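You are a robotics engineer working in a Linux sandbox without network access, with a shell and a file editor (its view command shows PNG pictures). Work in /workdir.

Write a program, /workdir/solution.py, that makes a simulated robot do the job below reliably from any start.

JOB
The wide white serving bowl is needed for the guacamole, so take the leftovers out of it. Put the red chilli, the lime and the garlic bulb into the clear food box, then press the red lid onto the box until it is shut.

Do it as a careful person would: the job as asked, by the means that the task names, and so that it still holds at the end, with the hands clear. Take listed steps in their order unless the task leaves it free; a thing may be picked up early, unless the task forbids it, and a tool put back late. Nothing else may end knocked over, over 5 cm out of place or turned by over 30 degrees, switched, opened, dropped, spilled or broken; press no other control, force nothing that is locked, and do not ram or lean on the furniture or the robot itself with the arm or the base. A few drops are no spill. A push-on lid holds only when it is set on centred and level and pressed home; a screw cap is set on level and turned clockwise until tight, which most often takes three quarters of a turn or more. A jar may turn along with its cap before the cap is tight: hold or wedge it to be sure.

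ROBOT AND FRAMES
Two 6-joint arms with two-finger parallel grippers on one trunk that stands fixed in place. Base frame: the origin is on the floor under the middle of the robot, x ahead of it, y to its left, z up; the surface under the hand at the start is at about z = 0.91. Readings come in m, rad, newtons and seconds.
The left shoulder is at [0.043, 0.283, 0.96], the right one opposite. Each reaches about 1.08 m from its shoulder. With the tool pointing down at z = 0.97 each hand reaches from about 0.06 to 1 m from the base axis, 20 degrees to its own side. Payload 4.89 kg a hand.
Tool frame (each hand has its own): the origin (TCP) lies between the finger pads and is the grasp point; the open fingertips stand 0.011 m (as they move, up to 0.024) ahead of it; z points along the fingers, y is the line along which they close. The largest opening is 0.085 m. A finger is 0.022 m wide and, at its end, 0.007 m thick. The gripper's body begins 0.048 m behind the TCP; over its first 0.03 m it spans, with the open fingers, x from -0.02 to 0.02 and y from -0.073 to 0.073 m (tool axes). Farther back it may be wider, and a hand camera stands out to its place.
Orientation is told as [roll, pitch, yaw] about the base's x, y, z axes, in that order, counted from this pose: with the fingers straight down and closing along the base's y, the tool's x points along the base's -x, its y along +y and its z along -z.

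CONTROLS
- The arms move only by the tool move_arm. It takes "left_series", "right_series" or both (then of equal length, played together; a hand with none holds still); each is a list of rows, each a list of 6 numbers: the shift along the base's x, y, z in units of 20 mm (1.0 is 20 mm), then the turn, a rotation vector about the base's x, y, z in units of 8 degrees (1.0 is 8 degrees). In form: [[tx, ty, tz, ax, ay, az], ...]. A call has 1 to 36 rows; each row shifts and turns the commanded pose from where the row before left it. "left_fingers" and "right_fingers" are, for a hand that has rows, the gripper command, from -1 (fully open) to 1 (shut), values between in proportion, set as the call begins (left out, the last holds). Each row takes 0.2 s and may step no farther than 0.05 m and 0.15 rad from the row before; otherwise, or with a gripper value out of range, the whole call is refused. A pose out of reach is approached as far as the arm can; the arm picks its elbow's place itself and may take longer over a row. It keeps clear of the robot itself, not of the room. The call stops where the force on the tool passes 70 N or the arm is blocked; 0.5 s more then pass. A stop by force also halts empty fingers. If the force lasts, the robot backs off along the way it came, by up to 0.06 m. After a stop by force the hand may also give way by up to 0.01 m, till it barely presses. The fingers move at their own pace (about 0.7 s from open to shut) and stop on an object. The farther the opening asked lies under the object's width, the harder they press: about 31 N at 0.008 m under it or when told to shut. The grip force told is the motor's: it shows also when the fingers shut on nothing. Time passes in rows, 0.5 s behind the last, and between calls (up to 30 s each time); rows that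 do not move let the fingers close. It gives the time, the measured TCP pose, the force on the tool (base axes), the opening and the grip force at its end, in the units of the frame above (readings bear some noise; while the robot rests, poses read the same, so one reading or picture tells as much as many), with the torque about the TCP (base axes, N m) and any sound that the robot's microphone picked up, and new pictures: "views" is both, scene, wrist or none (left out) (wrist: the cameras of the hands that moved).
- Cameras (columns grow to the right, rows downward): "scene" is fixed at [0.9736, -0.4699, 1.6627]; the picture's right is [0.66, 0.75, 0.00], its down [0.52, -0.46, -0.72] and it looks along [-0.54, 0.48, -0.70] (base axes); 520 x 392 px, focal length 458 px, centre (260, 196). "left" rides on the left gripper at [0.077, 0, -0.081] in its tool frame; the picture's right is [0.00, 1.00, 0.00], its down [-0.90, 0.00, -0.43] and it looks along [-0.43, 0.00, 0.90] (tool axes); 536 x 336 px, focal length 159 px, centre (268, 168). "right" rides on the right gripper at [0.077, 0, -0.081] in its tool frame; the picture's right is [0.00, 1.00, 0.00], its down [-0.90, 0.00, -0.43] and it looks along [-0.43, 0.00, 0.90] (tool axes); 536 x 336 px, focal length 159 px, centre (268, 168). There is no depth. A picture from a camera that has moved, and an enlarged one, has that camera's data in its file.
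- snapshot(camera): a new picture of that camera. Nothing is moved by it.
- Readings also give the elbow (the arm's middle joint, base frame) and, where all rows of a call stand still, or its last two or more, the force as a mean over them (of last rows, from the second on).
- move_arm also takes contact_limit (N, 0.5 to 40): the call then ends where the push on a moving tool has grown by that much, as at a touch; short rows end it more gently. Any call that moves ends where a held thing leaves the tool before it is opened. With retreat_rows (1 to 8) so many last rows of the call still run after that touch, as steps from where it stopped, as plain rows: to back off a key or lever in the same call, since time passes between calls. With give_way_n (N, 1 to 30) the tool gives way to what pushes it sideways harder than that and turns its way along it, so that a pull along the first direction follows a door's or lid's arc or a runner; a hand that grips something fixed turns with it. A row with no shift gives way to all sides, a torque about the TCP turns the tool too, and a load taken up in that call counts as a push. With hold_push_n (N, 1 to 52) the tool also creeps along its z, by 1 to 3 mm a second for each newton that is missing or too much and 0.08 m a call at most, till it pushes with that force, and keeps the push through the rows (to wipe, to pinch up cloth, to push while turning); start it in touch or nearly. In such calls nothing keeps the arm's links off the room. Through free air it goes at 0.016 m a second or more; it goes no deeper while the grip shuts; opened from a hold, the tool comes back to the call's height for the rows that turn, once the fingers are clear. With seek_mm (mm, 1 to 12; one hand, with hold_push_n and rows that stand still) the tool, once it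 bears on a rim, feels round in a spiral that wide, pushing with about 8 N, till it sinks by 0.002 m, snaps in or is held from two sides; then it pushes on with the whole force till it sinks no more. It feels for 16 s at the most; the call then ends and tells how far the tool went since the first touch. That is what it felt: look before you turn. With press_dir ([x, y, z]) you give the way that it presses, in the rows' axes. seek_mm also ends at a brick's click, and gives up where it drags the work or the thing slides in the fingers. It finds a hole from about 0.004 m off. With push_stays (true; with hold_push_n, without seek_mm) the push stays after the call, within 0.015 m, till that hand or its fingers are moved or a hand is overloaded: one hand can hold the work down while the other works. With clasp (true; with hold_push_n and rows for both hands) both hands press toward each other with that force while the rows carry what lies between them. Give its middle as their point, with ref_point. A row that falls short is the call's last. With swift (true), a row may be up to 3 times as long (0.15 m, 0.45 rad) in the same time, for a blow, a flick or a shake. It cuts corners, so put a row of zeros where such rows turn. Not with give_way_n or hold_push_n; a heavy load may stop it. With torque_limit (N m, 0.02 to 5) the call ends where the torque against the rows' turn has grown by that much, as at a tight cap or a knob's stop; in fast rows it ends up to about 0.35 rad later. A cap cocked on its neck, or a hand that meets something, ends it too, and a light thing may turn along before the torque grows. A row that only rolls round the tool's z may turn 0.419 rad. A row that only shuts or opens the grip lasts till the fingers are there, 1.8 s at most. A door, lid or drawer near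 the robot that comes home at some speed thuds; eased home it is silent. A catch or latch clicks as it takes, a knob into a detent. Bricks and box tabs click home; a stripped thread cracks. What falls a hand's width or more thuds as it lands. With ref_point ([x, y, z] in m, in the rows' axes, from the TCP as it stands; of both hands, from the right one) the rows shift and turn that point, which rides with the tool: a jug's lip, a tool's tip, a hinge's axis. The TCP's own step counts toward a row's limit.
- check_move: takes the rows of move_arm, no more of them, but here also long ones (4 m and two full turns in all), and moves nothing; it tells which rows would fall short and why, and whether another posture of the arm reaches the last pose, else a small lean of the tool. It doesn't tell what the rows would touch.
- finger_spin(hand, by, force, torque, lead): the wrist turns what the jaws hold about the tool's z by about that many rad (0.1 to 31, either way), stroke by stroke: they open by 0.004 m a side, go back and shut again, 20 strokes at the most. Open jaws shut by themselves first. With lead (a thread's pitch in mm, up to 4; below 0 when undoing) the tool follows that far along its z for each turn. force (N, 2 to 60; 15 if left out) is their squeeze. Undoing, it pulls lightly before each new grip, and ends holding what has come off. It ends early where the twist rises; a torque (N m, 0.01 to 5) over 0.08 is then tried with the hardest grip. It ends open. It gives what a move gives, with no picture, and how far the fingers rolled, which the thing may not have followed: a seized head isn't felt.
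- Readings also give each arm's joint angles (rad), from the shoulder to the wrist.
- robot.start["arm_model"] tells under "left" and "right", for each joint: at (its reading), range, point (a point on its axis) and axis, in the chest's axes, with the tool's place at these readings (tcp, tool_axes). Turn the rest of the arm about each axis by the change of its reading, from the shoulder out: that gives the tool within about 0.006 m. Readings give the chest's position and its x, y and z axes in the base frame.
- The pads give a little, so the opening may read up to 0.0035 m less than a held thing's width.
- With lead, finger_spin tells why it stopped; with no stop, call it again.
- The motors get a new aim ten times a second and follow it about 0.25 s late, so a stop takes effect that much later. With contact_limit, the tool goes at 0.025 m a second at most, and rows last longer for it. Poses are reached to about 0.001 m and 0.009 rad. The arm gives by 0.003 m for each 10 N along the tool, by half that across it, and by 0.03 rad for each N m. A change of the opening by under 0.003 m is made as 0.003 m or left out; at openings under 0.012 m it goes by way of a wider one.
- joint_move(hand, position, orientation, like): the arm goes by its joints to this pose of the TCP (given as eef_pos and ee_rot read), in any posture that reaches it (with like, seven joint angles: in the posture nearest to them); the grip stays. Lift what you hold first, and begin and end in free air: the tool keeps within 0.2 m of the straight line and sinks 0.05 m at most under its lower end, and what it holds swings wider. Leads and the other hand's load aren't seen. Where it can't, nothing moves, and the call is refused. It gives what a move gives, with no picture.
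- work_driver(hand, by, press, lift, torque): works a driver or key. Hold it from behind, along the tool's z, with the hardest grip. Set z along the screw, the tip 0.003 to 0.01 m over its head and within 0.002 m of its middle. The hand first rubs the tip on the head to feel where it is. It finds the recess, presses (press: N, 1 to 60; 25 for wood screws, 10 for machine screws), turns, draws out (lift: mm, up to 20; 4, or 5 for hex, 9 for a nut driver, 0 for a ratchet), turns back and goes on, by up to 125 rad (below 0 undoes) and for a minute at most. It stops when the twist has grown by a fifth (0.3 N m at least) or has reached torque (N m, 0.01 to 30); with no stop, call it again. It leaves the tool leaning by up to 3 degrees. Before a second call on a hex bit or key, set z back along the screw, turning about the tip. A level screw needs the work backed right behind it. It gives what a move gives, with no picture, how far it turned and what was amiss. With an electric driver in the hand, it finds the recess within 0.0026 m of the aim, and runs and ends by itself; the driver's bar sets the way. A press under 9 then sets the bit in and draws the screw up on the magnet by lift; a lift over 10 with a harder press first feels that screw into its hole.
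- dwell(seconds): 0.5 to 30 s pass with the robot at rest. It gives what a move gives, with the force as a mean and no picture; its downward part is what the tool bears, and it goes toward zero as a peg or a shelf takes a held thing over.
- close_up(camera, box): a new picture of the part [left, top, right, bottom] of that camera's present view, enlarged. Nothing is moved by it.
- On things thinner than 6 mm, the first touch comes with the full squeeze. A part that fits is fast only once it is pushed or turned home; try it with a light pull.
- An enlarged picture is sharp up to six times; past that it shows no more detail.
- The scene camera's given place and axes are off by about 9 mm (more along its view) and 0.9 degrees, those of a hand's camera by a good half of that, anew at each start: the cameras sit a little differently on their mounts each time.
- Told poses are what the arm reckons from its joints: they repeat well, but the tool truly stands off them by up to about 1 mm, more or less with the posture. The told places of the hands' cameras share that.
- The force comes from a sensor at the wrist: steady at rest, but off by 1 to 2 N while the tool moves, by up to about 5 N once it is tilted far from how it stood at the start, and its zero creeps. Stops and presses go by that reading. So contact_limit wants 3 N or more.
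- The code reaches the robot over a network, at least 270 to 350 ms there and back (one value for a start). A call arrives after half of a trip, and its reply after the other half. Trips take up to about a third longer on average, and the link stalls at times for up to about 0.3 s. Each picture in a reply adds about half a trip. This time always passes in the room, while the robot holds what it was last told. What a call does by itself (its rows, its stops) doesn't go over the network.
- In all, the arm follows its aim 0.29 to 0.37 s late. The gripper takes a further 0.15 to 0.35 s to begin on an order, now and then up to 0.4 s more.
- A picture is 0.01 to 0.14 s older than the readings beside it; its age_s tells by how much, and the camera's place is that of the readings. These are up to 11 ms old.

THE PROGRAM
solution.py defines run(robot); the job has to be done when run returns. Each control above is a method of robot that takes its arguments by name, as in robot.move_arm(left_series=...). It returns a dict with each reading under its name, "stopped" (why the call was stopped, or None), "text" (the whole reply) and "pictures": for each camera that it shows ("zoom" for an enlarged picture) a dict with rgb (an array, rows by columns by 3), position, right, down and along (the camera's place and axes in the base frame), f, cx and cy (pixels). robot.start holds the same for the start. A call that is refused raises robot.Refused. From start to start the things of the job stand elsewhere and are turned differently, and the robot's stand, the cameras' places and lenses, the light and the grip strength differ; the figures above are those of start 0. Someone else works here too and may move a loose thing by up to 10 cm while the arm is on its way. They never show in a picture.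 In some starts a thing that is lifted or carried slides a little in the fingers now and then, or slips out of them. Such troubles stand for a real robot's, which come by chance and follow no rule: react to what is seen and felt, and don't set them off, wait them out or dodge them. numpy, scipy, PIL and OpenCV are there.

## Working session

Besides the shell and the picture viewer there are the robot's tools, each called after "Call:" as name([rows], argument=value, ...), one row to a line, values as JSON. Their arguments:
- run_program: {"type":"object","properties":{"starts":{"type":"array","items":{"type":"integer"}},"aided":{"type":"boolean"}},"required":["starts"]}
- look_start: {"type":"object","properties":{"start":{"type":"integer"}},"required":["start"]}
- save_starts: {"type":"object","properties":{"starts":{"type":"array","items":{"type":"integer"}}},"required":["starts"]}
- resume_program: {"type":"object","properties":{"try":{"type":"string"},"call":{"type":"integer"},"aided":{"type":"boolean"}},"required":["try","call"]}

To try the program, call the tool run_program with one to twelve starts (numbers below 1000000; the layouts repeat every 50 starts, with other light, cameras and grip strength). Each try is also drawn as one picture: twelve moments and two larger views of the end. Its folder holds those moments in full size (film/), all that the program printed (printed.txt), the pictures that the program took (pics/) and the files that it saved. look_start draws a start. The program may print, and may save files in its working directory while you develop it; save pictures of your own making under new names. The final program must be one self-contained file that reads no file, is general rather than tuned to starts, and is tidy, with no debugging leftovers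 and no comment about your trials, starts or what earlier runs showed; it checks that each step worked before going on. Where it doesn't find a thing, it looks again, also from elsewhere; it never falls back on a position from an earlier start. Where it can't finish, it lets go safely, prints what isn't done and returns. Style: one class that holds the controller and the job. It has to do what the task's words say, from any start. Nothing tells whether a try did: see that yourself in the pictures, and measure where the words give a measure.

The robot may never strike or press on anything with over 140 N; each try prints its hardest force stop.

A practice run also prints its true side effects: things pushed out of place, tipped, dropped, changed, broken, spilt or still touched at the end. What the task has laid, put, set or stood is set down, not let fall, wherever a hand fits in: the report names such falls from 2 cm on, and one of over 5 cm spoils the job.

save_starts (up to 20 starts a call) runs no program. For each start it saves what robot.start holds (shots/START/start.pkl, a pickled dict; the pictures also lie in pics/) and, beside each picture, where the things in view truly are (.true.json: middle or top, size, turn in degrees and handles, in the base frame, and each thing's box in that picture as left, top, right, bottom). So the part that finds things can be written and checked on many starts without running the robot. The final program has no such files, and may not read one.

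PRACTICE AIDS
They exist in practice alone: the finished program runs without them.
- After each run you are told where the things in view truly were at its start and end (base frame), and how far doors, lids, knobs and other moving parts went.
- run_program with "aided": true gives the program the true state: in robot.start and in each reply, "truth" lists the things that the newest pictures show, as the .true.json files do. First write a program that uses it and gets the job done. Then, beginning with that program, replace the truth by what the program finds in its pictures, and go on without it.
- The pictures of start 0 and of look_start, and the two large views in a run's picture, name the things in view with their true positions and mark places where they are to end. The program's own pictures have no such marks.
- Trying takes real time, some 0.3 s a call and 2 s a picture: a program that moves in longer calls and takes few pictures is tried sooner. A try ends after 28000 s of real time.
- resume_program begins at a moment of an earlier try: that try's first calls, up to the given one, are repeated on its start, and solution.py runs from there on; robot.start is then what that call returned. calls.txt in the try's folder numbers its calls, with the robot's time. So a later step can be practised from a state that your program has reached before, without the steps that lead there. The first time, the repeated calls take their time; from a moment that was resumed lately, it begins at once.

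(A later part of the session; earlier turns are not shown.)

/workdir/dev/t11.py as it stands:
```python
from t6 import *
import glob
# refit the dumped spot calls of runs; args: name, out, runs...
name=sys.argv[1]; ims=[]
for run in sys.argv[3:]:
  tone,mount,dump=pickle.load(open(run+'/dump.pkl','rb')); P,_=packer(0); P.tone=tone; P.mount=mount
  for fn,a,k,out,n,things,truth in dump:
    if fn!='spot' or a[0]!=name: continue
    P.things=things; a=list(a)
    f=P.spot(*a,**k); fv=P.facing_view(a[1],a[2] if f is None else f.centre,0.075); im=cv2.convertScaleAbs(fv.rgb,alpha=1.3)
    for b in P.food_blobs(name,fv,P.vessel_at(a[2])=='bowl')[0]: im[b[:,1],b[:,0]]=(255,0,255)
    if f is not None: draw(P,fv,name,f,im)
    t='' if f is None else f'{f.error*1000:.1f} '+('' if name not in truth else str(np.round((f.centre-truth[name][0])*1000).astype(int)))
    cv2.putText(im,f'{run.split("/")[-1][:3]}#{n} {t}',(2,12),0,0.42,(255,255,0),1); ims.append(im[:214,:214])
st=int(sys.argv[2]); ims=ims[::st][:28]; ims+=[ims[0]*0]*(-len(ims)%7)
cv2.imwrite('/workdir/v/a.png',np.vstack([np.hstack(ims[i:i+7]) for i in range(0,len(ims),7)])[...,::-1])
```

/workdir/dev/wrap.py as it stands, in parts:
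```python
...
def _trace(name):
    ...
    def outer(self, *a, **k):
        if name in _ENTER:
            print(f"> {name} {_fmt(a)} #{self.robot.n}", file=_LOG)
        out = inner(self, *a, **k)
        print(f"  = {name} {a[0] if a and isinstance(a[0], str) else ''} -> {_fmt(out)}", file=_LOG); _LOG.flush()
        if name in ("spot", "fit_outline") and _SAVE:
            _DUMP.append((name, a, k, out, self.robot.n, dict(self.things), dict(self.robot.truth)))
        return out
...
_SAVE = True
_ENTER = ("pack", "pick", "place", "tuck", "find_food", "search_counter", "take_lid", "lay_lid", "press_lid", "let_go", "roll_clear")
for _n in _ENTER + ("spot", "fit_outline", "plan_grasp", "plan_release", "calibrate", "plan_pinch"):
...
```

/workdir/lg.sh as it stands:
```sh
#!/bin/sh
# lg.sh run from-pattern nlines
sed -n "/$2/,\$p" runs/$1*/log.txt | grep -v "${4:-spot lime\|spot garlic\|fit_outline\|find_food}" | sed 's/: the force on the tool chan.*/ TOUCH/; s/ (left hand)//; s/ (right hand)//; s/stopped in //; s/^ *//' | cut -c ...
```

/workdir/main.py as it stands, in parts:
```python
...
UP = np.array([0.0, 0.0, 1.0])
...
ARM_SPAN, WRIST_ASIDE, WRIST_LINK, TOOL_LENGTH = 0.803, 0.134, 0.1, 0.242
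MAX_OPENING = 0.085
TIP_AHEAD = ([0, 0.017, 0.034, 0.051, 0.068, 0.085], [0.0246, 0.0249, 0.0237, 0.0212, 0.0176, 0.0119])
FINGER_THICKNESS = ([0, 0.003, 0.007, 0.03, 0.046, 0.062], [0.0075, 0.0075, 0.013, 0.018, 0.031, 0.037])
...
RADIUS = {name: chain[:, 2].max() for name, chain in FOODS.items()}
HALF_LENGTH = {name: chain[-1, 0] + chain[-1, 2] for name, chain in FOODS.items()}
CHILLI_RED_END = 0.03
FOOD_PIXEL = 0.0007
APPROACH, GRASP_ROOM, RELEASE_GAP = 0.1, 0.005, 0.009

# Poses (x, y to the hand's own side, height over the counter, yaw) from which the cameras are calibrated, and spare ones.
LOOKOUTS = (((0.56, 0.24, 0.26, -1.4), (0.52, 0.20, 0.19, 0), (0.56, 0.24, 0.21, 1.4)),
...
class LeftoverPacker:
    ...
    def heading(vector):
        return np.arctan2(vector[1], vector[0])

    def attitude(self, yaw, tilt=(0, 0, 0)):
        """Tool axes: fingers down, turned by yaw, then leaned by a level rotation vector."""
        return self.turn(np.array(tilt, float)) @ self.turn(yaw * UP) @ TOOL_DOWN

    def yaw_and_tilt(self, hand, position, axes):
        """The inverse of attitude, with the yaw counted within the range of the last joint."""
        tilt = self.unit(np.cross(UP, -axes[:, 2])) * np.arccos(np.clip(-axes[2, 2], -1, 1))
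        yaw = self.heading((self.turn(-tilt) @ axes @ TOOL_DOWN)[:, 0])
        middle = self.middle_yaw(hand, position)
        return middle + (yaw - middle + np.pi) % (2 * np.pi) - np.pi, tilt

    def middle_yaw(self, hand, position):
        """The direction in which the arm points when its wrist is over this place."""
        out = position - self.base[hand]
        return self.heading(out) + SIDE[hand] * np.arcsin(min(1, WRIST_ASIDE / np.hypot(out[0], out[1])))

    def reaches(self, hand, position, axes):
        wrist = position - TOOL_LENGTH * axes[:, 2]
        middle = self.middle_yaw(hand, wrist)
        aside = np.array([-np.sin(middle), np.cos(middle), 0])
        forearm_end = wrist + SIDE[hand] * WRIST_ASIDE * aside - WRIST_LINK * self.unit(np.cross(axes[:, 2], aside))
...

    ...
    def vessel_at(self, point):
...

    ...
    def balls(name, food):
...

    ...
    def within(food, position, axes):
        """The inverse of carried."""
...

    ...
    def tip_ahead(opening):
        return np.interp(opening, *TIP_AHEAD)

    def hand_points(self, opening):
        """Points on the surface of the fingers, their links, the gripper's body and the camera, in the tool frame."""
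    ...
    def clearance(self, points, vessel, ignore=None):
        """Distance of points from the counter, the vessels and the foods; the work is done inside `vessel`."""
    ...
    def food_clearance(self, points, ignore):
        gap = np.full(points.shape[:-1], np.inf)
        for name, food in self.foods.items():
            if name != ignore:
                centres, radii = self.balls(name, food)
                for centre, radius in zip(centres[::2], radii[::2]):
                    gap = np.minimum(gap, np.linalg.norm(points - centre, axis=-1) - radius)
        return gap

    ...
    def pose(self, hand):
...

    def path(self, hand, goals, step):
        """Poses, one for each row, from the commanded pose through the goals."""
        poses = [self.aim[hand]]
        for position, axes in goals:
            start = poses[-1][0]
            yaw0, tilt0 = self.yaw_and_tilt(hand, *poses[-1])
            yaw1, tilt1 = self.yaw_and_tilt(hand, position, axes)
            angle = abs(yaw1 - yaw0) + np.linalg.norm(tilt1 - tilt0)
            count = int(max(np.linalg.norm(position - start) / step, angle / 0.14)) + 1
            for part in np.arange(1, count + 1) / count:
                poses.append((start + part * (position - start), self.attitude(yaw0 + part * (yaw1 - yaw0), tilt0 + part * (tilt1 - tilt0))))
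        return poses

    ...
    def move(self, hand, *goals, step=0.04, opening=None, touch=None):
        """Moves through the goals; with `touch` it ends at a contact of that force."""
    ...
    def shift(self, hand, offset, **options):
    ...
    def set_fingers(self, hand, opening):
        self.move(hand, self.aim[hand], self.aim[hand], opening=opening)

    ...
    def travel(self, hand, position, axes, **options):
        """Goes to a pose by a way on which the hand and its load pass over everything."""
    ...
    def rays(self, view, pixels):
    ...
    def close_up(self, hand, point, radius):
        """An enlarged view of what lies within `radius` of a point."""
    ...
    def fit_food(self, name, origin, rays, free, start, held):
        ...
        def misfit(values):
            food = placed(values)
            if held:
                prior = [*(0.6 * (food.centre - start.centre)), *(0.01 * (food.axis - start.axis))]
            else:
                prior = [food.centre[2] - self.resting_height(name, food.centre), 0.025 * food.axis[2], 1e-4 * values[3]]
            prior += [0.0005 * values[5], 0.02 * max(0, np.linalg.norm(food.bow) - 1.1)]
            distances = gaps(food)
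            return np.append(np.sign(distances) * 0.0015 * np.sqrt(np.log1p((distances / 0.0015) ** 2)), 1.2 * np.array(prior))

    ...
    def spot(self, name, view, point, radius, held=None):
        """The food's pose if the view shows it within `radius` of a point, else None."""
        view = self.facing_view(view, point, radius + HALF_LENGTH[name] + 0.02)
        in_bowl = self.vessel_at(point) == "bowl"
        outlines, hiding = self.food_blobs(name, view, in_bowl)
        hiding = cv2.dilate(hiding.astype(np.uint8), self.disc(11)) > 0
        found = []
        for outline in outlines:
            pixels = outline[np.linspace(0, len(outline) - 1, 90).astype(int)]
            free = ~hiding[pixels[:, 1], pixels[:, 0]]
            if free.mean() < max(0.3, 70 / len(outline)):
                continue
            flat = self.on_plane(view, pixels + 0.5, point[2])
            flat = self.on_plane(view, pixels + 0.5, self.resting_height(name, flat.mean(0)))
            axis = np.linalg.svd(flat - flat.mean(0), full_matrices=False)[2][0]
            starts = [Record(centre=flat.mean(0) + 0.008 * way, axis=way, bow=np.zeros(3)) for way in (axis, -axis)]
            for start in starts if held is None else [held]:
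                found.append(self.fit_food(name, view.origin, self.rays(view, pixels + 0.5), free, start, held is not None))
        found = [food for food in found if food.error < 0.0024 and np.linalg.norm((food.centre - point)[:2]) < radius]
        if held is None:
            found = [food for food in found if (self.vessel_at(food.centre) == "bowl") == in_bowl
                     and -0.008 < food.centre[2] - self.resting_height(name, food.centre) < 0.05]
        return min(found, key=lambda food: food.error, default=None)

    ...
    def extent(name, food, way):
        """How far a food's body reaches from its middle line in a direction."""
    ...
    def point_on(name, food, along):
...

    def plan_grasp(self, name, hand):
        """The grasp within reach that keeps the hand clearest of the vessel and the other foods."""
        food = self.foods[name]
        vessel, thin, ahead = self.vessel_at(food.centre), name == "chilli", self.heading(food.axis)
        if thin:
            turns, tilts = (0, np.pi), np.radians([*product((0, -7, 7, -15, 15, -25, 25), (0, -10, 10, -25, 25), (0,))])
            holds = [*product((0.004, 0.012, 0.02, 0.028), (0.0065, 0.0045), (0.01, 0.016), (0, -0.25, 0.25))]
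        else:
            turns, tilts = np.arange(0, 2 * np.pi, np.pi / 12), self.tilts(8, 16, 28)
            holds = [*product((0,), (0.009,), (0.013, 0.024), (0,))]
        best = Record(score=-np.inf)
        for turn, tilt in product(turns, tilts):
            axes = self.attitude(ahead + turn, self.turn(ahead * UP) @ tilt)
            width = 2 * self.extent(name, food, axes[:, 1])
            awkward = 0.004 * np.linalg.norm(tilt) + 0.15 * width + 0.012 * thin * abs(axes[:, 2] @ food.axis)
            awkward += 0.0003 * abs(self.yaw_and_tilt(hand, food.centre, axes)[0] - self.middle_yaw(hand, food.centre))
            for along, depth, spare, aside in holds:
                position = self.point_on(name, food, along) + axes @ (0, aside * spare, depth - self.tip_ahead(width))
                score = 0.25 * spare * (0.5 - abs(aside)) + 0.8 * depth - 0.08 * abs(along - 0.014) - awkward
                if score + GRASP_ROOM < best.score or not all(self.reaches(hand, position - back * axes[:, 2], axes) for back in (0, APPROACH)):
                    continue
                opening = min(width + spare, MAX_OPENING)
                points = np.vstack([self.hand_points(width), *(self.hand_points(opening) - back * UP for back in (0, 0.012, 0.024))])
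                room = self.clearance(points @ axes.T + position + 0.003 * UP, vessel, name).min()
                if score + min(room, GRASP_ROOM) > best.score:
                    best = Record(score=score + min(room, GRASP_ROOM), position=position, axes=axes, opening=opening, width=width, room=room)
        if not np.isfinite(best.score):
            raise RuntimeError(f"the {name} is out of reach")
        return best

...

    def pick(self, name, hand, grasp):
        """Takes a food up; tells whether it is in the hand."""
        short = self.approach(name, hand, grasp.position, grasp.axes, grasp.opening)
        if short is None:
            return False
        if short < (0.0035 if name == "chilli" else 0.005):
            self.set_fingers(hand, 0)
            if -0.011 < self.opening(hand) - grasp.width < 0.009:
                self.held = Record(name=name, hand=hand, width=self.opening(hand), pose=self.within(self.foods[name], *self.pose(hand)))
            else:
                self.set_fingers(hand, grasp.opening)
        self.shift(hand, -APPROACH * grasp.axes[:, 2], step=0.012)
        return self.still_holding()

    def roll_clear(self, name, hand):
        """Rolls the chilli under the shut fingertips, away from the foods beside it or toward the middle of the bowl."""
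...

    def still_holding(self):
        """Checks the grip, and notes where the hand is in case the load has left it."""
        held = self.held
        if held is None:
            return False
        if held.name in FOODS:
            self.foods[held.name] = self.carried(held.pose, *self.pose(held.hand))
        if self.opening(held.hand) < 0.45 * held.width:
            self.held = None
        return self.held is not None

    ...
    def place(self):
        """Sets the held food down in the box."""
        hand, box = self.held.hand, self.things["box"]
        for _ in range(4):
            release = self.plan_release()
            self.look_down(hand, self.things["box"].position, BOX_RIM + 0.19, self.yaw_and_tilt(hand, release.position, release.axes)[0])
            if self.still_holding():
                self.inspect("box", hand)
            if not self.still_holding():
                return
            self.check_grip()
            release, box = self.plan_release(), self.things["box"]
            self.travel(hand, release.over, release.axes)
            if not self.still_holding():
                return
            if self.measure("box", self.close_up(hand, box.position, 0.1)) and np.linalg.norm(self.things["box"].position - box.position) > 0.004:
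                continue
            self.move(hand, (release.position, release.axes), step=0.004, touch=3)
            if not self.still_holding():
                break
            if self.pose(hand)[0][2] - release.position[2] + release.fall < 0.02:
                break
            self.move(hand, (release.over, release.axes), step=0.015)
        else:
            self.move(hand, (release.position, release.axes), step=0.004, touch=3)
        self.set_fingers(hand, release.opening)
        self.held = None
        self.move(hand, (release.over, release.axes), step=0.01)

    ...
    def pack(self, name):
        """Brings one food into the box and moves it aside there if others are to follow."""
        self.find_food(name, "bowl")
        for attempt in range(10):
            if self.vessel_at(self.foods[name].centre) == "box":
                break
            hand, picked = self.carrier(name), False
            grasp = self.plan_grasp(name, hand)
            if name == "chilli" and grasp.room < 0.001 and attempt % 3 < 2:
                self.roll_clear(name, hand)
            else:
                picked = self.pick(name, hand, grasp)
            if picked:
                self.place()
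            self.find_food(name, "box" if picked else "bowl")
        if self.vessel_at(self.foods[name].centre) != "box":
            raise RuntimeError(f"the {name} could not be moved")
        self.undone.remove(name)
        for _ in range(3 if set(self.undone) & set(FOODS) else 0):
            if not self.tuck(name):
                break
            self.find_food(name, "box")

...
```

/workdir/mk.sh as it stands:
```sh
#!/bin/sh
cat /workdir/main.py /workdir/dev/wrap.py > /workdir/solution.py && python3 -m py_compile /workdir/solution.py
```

Call:
resume_program(try="012_start0", call=28, aided=true)

```text
start 0: the program ran to its end; ended at 96 s after 37 calls; force stops 0; side effects: chilli broken; picture: runs/014_start0/film.png
truly, at the start (base frame, m): chilli middle [0.694, 0.204, 0.928], turned -108.0 degrees; food box middle [0.652, -0.096, 0.94], turned 95.0 degrees; lime middle [0.665, 0.227, 0.941], turned -34.0 degrees; garlic bulb middle [0.645, 0.183, 0.948], turned -41.0 degrees; lid middle [0.63, -0.341, 0.918], turned -90.0 degrees; serving bowl middle [0.69, 0.2, 0.96], turned -90.0 degrees; black phone middle [0.828, -0.254, 0.914], turned -85.0 degrees
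truly, at the end (base frame, m): chilli middle [0.697, 0.19, 0.925], turned -102.0 degrees; food box middle [0.652, -0.096, 0.94], turned 95.0 degrees; lime middle [0.665, 0.228, 0.942], turned -38.0 degrees; garlic bulb middle [0.645, 0.183, 0.948], turned -39.0 degrees; serving bowl middle [0.69, 0.2, 0.96], turned -90.0 degrees; third worktop cupboard drawer middle [0.635, 0.11, 0.761], slid to 0.0 (shut 0.0, open 0.34); dab of avocado pulp middle [0.972, 0.124, 0.938], turned -90.0 degrees; scored avocado cube middle [0.955, -0.011, 0.95], turned 103.0 degrees; scored avocado cube middle [0.944, -0.036, 0.951], turned 103.0 degrees; scored avocado cube middle [0.942, -0.059, 0.953], turned 103.0 degrees; scored avocado cube middle [0.975, -0.03, 0.95], turned 103.0 degrees; big avocado half middle [0.964, -0.053, 0.955], turned 103.0 degrees; blue glass mixing bowl middle [1.057, 0.131, 0.964], turned -90.0 degrees; lid middle [0.63, -0.341, 0.918], turned -90.0 degrees; potato masher middle [0.71, 0.57, 0.94], turned -90.0 degrees; black phone middle [0.828, -0.254, 0.914], turned -85.0 degrees
truly, parts that move: third worktop cupboard drawer slides from 0 (shut) to 340 (open) mm: 0 at the start, 0 to 0 on the way, 0 at the end
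low [0.7046 0.1761 0.9482] 0.034 0.0 [0.7, 0.2, 0.9] [[0.704, 0.191, 0.927], -91.0, 104, [0.908, 0.946]]
0.022 [0.7041 0.1765 0.9482] 0.022 0.0 [0.5, -0.5, 0.6] [[0.704, 0.191, 0.927], -91.0, 104, [0.908, 0.946]]
0.018 [0.7041 0.1764 0.9482] 0.018 0.0 [0.3, -0.1, 0.5] [[0.705, 0.191, 0.927], -90.0, 105, [0.907, 0.946]]
0.015 [0.7041 0.1763 0.9485] 0.0157 1.0 [0.1, -0.5, 0.3] [[0.706, 0.191, 0.927], -90.0, 105, [0.907, 0.946]]
0.012 [0.7038 0.1761 0.9485] 0.014 6.4 [-1.3, -0.5, -0.1] [[0.706, 0.19, 0.927], -92.0, 105, [0.907, 0.946]]
shut [0.7037 0.1757 0.9483] 0.0108 23.7 [-1.2, -0.1, 0.1] [[0.706, 0.189, 0.927], -96.0, 107, [0.907, 0.947]]
up [0.7041 0.1764 0.9588] 0.0104 22.7 [0.5, 0.5, -0.5] [[0.707, 0.19, 0.936], -97.0, 111, [0.908, 0.963]]
free [0.7033 0.1766 1.0011] 0.0304 0.0 [0.9, 0.1, -0.5] [[0.7, 0.19, 0.927], -90.0, 176, [0.913, 0.94]]
low [0.7002 0.154  0.9515] 0.0344 0.1 [0.4, 1.7, 0.6] [[0.702, 0.19, 0.926], -92.0, 173, [0.912, 0.941]]
0.022 [0.7003 0.154  0.9515] 0.0223 0.1 [0.6, 0.6, -0.3] [[0.702, 0.19, 0.926], -92.0, 173, [0.912, 0.941]]
0.018 [0.7003 0.154  0.9515] 0.0184 0.0 [0.6, 0.4, 0.1] [[0.702, 0.19, 0.926], -92.0, 173, [0.912, 0.941]]
0.015 [0.7002 0.154  0.9516] 0.0157 0.6 [0.3, 0.5, 0.4] [[0.701, 0.19, 0.926], -93.0, 171, [0.912, 0.941]]
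0.012 [0.6999 0.1541 0.9522] 0.0144 7.7 [0.6, 1.1, 1.9] [[0.702, 0.19, 0.926], -94.0, 167, [0.911, 0.941]]
shut [0.7009 0.1547 0.9541] 0.0095 30.6 [2.5, 1.5, 5.6] [[0.708, 0.189, 0.927], -106.0, 142, [0.91, 0.943]]
up [0.6996 0.153  0.9554] 0.0085 27.5 [1.0, 0.4, -0.1] [[0.706, 0.187, 0.927], -109.0, 118, [0.908, 0.946]]
free [0.7001 0.155  0.996 ] 0.0304 0.1 [0.7, 0.3, -0.3] [[0.697, 0.19, 0.925], -102.0, 165, [0.913, 0.938]]
```

```bash
cd /workdir && cat > ed.py <<'EOF'
class Ed:
    def __init__(e,f='/workdir/main.py'): e.f=f; e.s=open(f).read()
    def rep(e,a,b,n=1):
        assert e.s.count(a)>=1,a
        assert n==0 or e.s.count(a)==n,(a,e.s.count(a))
        e.s=e.s.replace(a,b)
    def between(e,a,b,new):
        i=e.s.index(a); j=e.s.index(b,i); e.s=e.s[:i]+new+e.s[j:]
    def save(e): open(e.f,'w').write(e.s)
EOF
python3 - <<'EOF'
from ed import Ed
e=Ed()
e.rep('''            centres, radii = self.balls(name, food)
            distances = (np.linalg.norm(np.cross(centres[shown]''','''            centres, radii = self.balls(name, food)
            if name == "chilli":
                radii = radii * (1 - CHILLI_FLATNESS * min(1, (np.cross(food.bow, rays[0]) ** 2).sum()))
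            distances = (np.linalg.norm(np.cross(centres[shown]''')
e.rep("CHILLI_RED_END = 0.03","CHILLI_RED_END, CHILLI_FLATNESS, GARLIC_NECK = 0.03, 0.36, 0.003")
e.rep("starts = [Record(centre=flat.mean(0) + 0.008 * way, axis=way, bow=np.zeros(3)) for way in (axis, -axis)]",
'''bows = (-0.6, 0.6) if name == "chilli" else (0,)
            starts = [Record(centre=flat.mean(0) + 0.008 * way, axis=way, bow=bow * np.cross(UP, way)) for way in (axis, -axis) for bow in bows]''')
e.rep("prior += [0.0005 * values[5], 0.02","prior += [0.0003 * values[5], 0.02")
e.rep("np.linalg.norm(points - centre, axis=-1) - radius)","np.linalg.norm(points - centre, axis=-1) - radius - GARLIC_NECK * (name == \"garlic bulb\"))")
e.between('    def plan_grasp(self, name, hand):','    def still_holding(self):','''    def room_at(self, name, position, axes, width, opening):
        """The least clearance of the hand as it comes down round a food and closes on it, or the reverse."""
        points = np.vstack([self.hand_points(width), *(self.hand_points(opening) - back * UP for back in (0, 0.012, 0.024))])
        return self.clearance(points @ axes.T + position + 0.003 * UP, self.vessel_at(position), name).min()

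    def can_approach(self, hand, position, axes):
        return all(self.reaches(hand, position - back * axes[:, 2], axes) for back in (0, APPROACH))

    def plan_grasp(self, name, hand):
        """The grasp within reach that keeps the hand clearest of the vessel and the other foods."""
        food = self.foods[name]
        thin, ahead = name == "chilli", self.heading(food.axis)
        if thin:
            turns, tilts = (0, np.pi), np.radians([*product((0, -7, 7, -15, 15), (0, -10, 10, -20, 20, -30, 30), (0,))])
            holds = [*product((0.004, 0.012, 0.019, 0.026), (0.0065,), (0.01, 0.016))]
        else:
            turns, tilts = np.arange(0, 2 * np.pi, np.pi / 12), self.tilts(8, 16, 28)
            holds = [*product((0,), (0.009,), (0.013, 0.024))]
        best = Record(score=-np.inf)
        for turn, tilt in product(turns, tilts):
            axes = self.attitude(ahead + turn, self.turn(ahead * UP) @ tilt)
            width = 2 * self.extent(name, food, axes[:, 1])
            awkward = 0.004 * np.linalg.norm(tilt) + 0.25 * width + 0.012 * thin * np.linalg.norm(tilt)
            awkward += 0.0003 * abs(self.yaw_and_tilt(hand, food.centre, axes)[0] - self.middle_yaw(hand, food.centre))
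            for along, depth, spare in holds:
                position = self.point_on(name, food, along) - (self.tip_ahead(width) - depth) * axes[:, 2]
                score, opening = 0.1 * spare - 0.08 * abs(along - 0.014) - awkward, min(width + spare, MAX_OPENING)
                if score + GRASP_ROOM > best.score and self.can_approach(hand, position, axes):
                    room = self.room_at(name, position, axes, width, opening)
                    if score + min(room, GRASP_ROOM) > best.score:
                        best = Record(score=score + min(room, GRASP_ROOM), position=position, axes=axes, opening=opening, width=width, room=room)
        if not np.isfinite(best.score):
            raise RuntimeError(f"the {name} is out of reach")
        return best

    def squeeze(self, hand, width, force):
        """Closes the fingers step by step until they hold with about this force; tells whether something of this width is there."""
        asked = min(width + 0.006, self.opening(hand))
        while asked > max(width - 0.014, 0.006):
            asked -= FINGER_STEP
            self.set_fingers(hand, asked)
            if self.grip_force(hand) > 1:
                missing = (force - self.grip_force(hand)) / GRIP_STIFFNESS
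                if missing > FINGER_STEP / 4:
                    if missing < FINGER_STEP:
                        self.set_fingers(hand, asked + FINGER_STEP)
                    self.set_fingers(hand, asked - missing)
                if self.grip_force(hand) > force / 2:
                    return True
        return False

    def pick(self, name, hand, grasp, lift=APPROACH):
        """Takes a food up, after a last look that it has not moved; tells whether it is in the hand."""
        food, axes, back = self.foods[name], grasp.axes, APPROACH * grasp.axes[:, 2]
        self.travel(hand, grasp.position - back, axes, opening=grasp.opening)
        seen = self.spot(name, self.close_up(hand, food.centre, 0.08), food.centre, 0.012)
        if seen is None:
            return False
        trim = (seen.centre - food.centre) * (0.5, 0.5, 0)
        food.centre, position = food.centre + trim, grasp.position + trim
        if self.move(hand, (position - back, axes), (position - back / 8, axes), step=0.005, touch=4):
            self.move(hand, (position, axes), step=0.0015, touch=3)
        if (position - self.pose(hand)[0]) @ axes[:, 2] < 0.005:
            if self.squeeze(hand, grasp.width, GRIP_FORCE[name]):
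                self.held = Record(name=name, hand=hand, pose=self.within(food, *self.pose(hand)), taken_at=self.aim[hand])
                self.shift(hand, -lift * axes[:, 2], step=0.012)
                if self.still_holding():
                    return True
            self.set_fingers(hand, grasp.opening)
        self.move(hand, (position - back, axes), step=0.012)
        return False

    def set_aside(self, wanted, hand):
        """Moves the food that crowds another most round the bowl's axis, so that it comes to rest as it did before."""
        point = self.point_on(wanted, self.foods[wanted], 0.024 * (wanted == "chilli"))
        others = [name for name, food in self.foods.items() if name != wanted and self.vessel_at(food.centre) == "bowl"]
        name = min(others, key=lambda name: np.linalg.norm(self.foods[name].centre - point) - RADIUS[name])
        centre, grasp = self.foods[name].centre, self.plan_grasp(name, hand)
        middle, best = self.things["bowl"].position, Record(score=-np.inf)
        for angle in np.radians(np.arange(50, 311, 10)):
            spin = self.turn(angle * UP)
            position, place = (middle + spin @ (spot - middle) for spot in (grasp.position, centre))
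            room = min(self.room_at(name, position, spin @ grasp.axes, grasp.width, grasp.width + RELEASE_GAP), self.food_clearance(place, name) - RADIUS[name])
            score = np.linalg.norm(place - point) + 6 * min(room, 0.002)
            if score > best.score and self.can_approach(hand, position, spin @ grasp.axes):
                best = Record(score=score, spin=spin)
        if not np.isfinite(best.score) or not self.pick(name, hand, grasp):
            return
        position, axes = self.held.taken_at
        position, axes = middle + best.spin @ (position - middle), best.spin @ axes
        self.move(hand, (position - APPROACH * axes[:, 2], axes))
        if self.still_holding():
            self.move(hand, (position - 0.002 * UP, axes), step=0.005, touch=3)
            self.release()
            self.move(hand, (position - APPROACH * axes[:, 2], axes), step=0.012)

    def release(self):
        hand = self.held.hand
        self.still_holding()
        self.set_fingers(hand, self.opening(hand) + RELEASE_GAP)
        self.held = None

''')
e.rep("        if self.opening(held.hand) < 0.45 * held.width:\n","        if self.grip_force(held.hand) < 1:\n")
e.rep('''    def path(self, hand, goals, step):''','''    def grip_force(self, hand):
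        return self.reading[hand + "_finger_force"]

    def path(self, hand, goals, step):''')
e.rep('''        self.set_fingers(hand, release.opening)
        self.held = None
''','''        if self.held is not None:
            self.release()
''')
e.rep('''            if name == "chilli" and grasp.room < 0.001 and attempt % 3 < 2:
                self.roll_clear(name, hand)
''','''            crowded = sum(self.vessel_at(self.foods[other].centre) == "bowl" for other in self.foods) > 1 and self.vessel_at(grasp.position) == "bowl"
            if crowded and grasp.room < 0.001 and attempt % 3 < 2:
                self.set_aside(name, hand)
''')
e.rep("APPROACH, GRASP_ROOM, RELEASE_GAP = 0.1, 0.005, 0.009\n","APPROACH, GRASP_ROOM, RELEASE_GAP = 0.1, 0.005, 0.009\nGRIP_FORCE = {\"chilli\": 5.5, \"lime\": 8, \"garlic bulb\": 8}\n")
e.rep("MAX_OPENING = 0.085\n","MAX_OPENING, FINGER_STEP, GRIP_STIFFNESS = 0.085, 0.0031, 2400\n")
e.rep("self.move(hand, self.aim[hand], self.aim[hand], opening=opening)","self.move(hand, self.aim[hand], opening=opening)")
e.rep("self.pick(name, hand, grasp, lift=APPROACH)","",0) if 0 else None
e.rep("def pick(self, name, hand, grasp, lift=APPROACH):","def pick(self, name, hand, grasp):")
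e.rep("self.shift(hand, -lift * axes[:, 2], step=0.012)","self.shift(hand, -back, step=0.012)")
e.save()
EOF
sed -i 's/"roll_clear")/"set_aside")/; s/w={r\[h+._width.\]}/w={r[h+'"'_width'"']}\/{r[h+'"'_finger_force'"']}/; s/{_fmt(a)} #/{_fmt(a[:2])} #/' dev/wrap.py; ./mk.sh; sed -i 's/the force on the tool chan/the force on the t/' lg.sh; cd dev; python3 t11.py chilli 3 ../runs/010_start0 ../runs/013_start0
```

```text
(no output)
```

View /workdir/v/a.png

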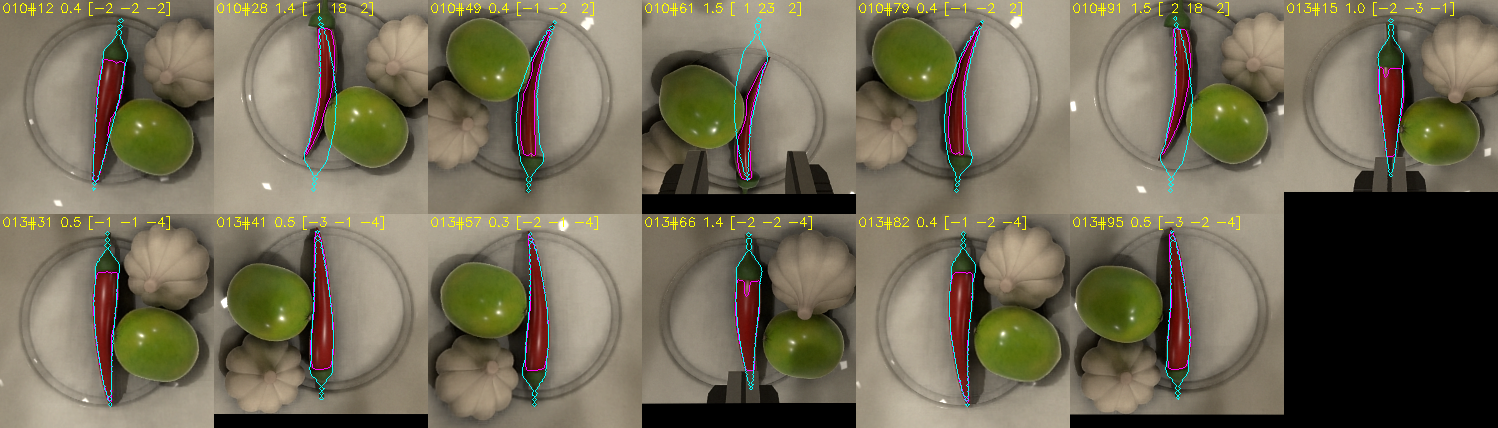

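Call:
run_program(starts=[0], aided=true)

```text
start 0: the program ran to its end; ended at 326 s after 154 calls; force stops 0; side effects: none; picture: runs/015_start0/film.png
truly, at the start (base frame, m): chilli middle [0.694, 0.204, 0.928], turned -108.0 degrees; food box middle [0.652, -0.096, 0.94], turned 95.0 degrees; lime middle [0.665, 0.227, 0.941], turned -34.0 degrees; garlic bulb middle [0.645, 0.183, 0.948], turned -41.0 degrees; lid middle [0.63, -0.341, 0.918], turned -90.0 degrees; serving bowl middle [0.69, 0.2, 0.96], turned -90.0 degrees; black phone middle [0.828, -0.254, 0.914], turned -85.0 degrees
truly, at the end (base frame, m): chilli middle [0.681, -0.114, 0.923], turned -84.0 degrees; food box middle [0.657, -0.115, 0.94], turned 97.0 degrees; lime middle [0.653, -0.15, 0.939], turned -159.0 degrees; garlic bulb middle [0.65, -0.09, 0.942], turned 167.0 degrees; potato masher middle [0.71, 0.57, 0.94], turned -90.0 degrees; lid middle [0.63, -0.341, 0.918], turned -90.0 degrees
sim time 325.7 calls 154
```

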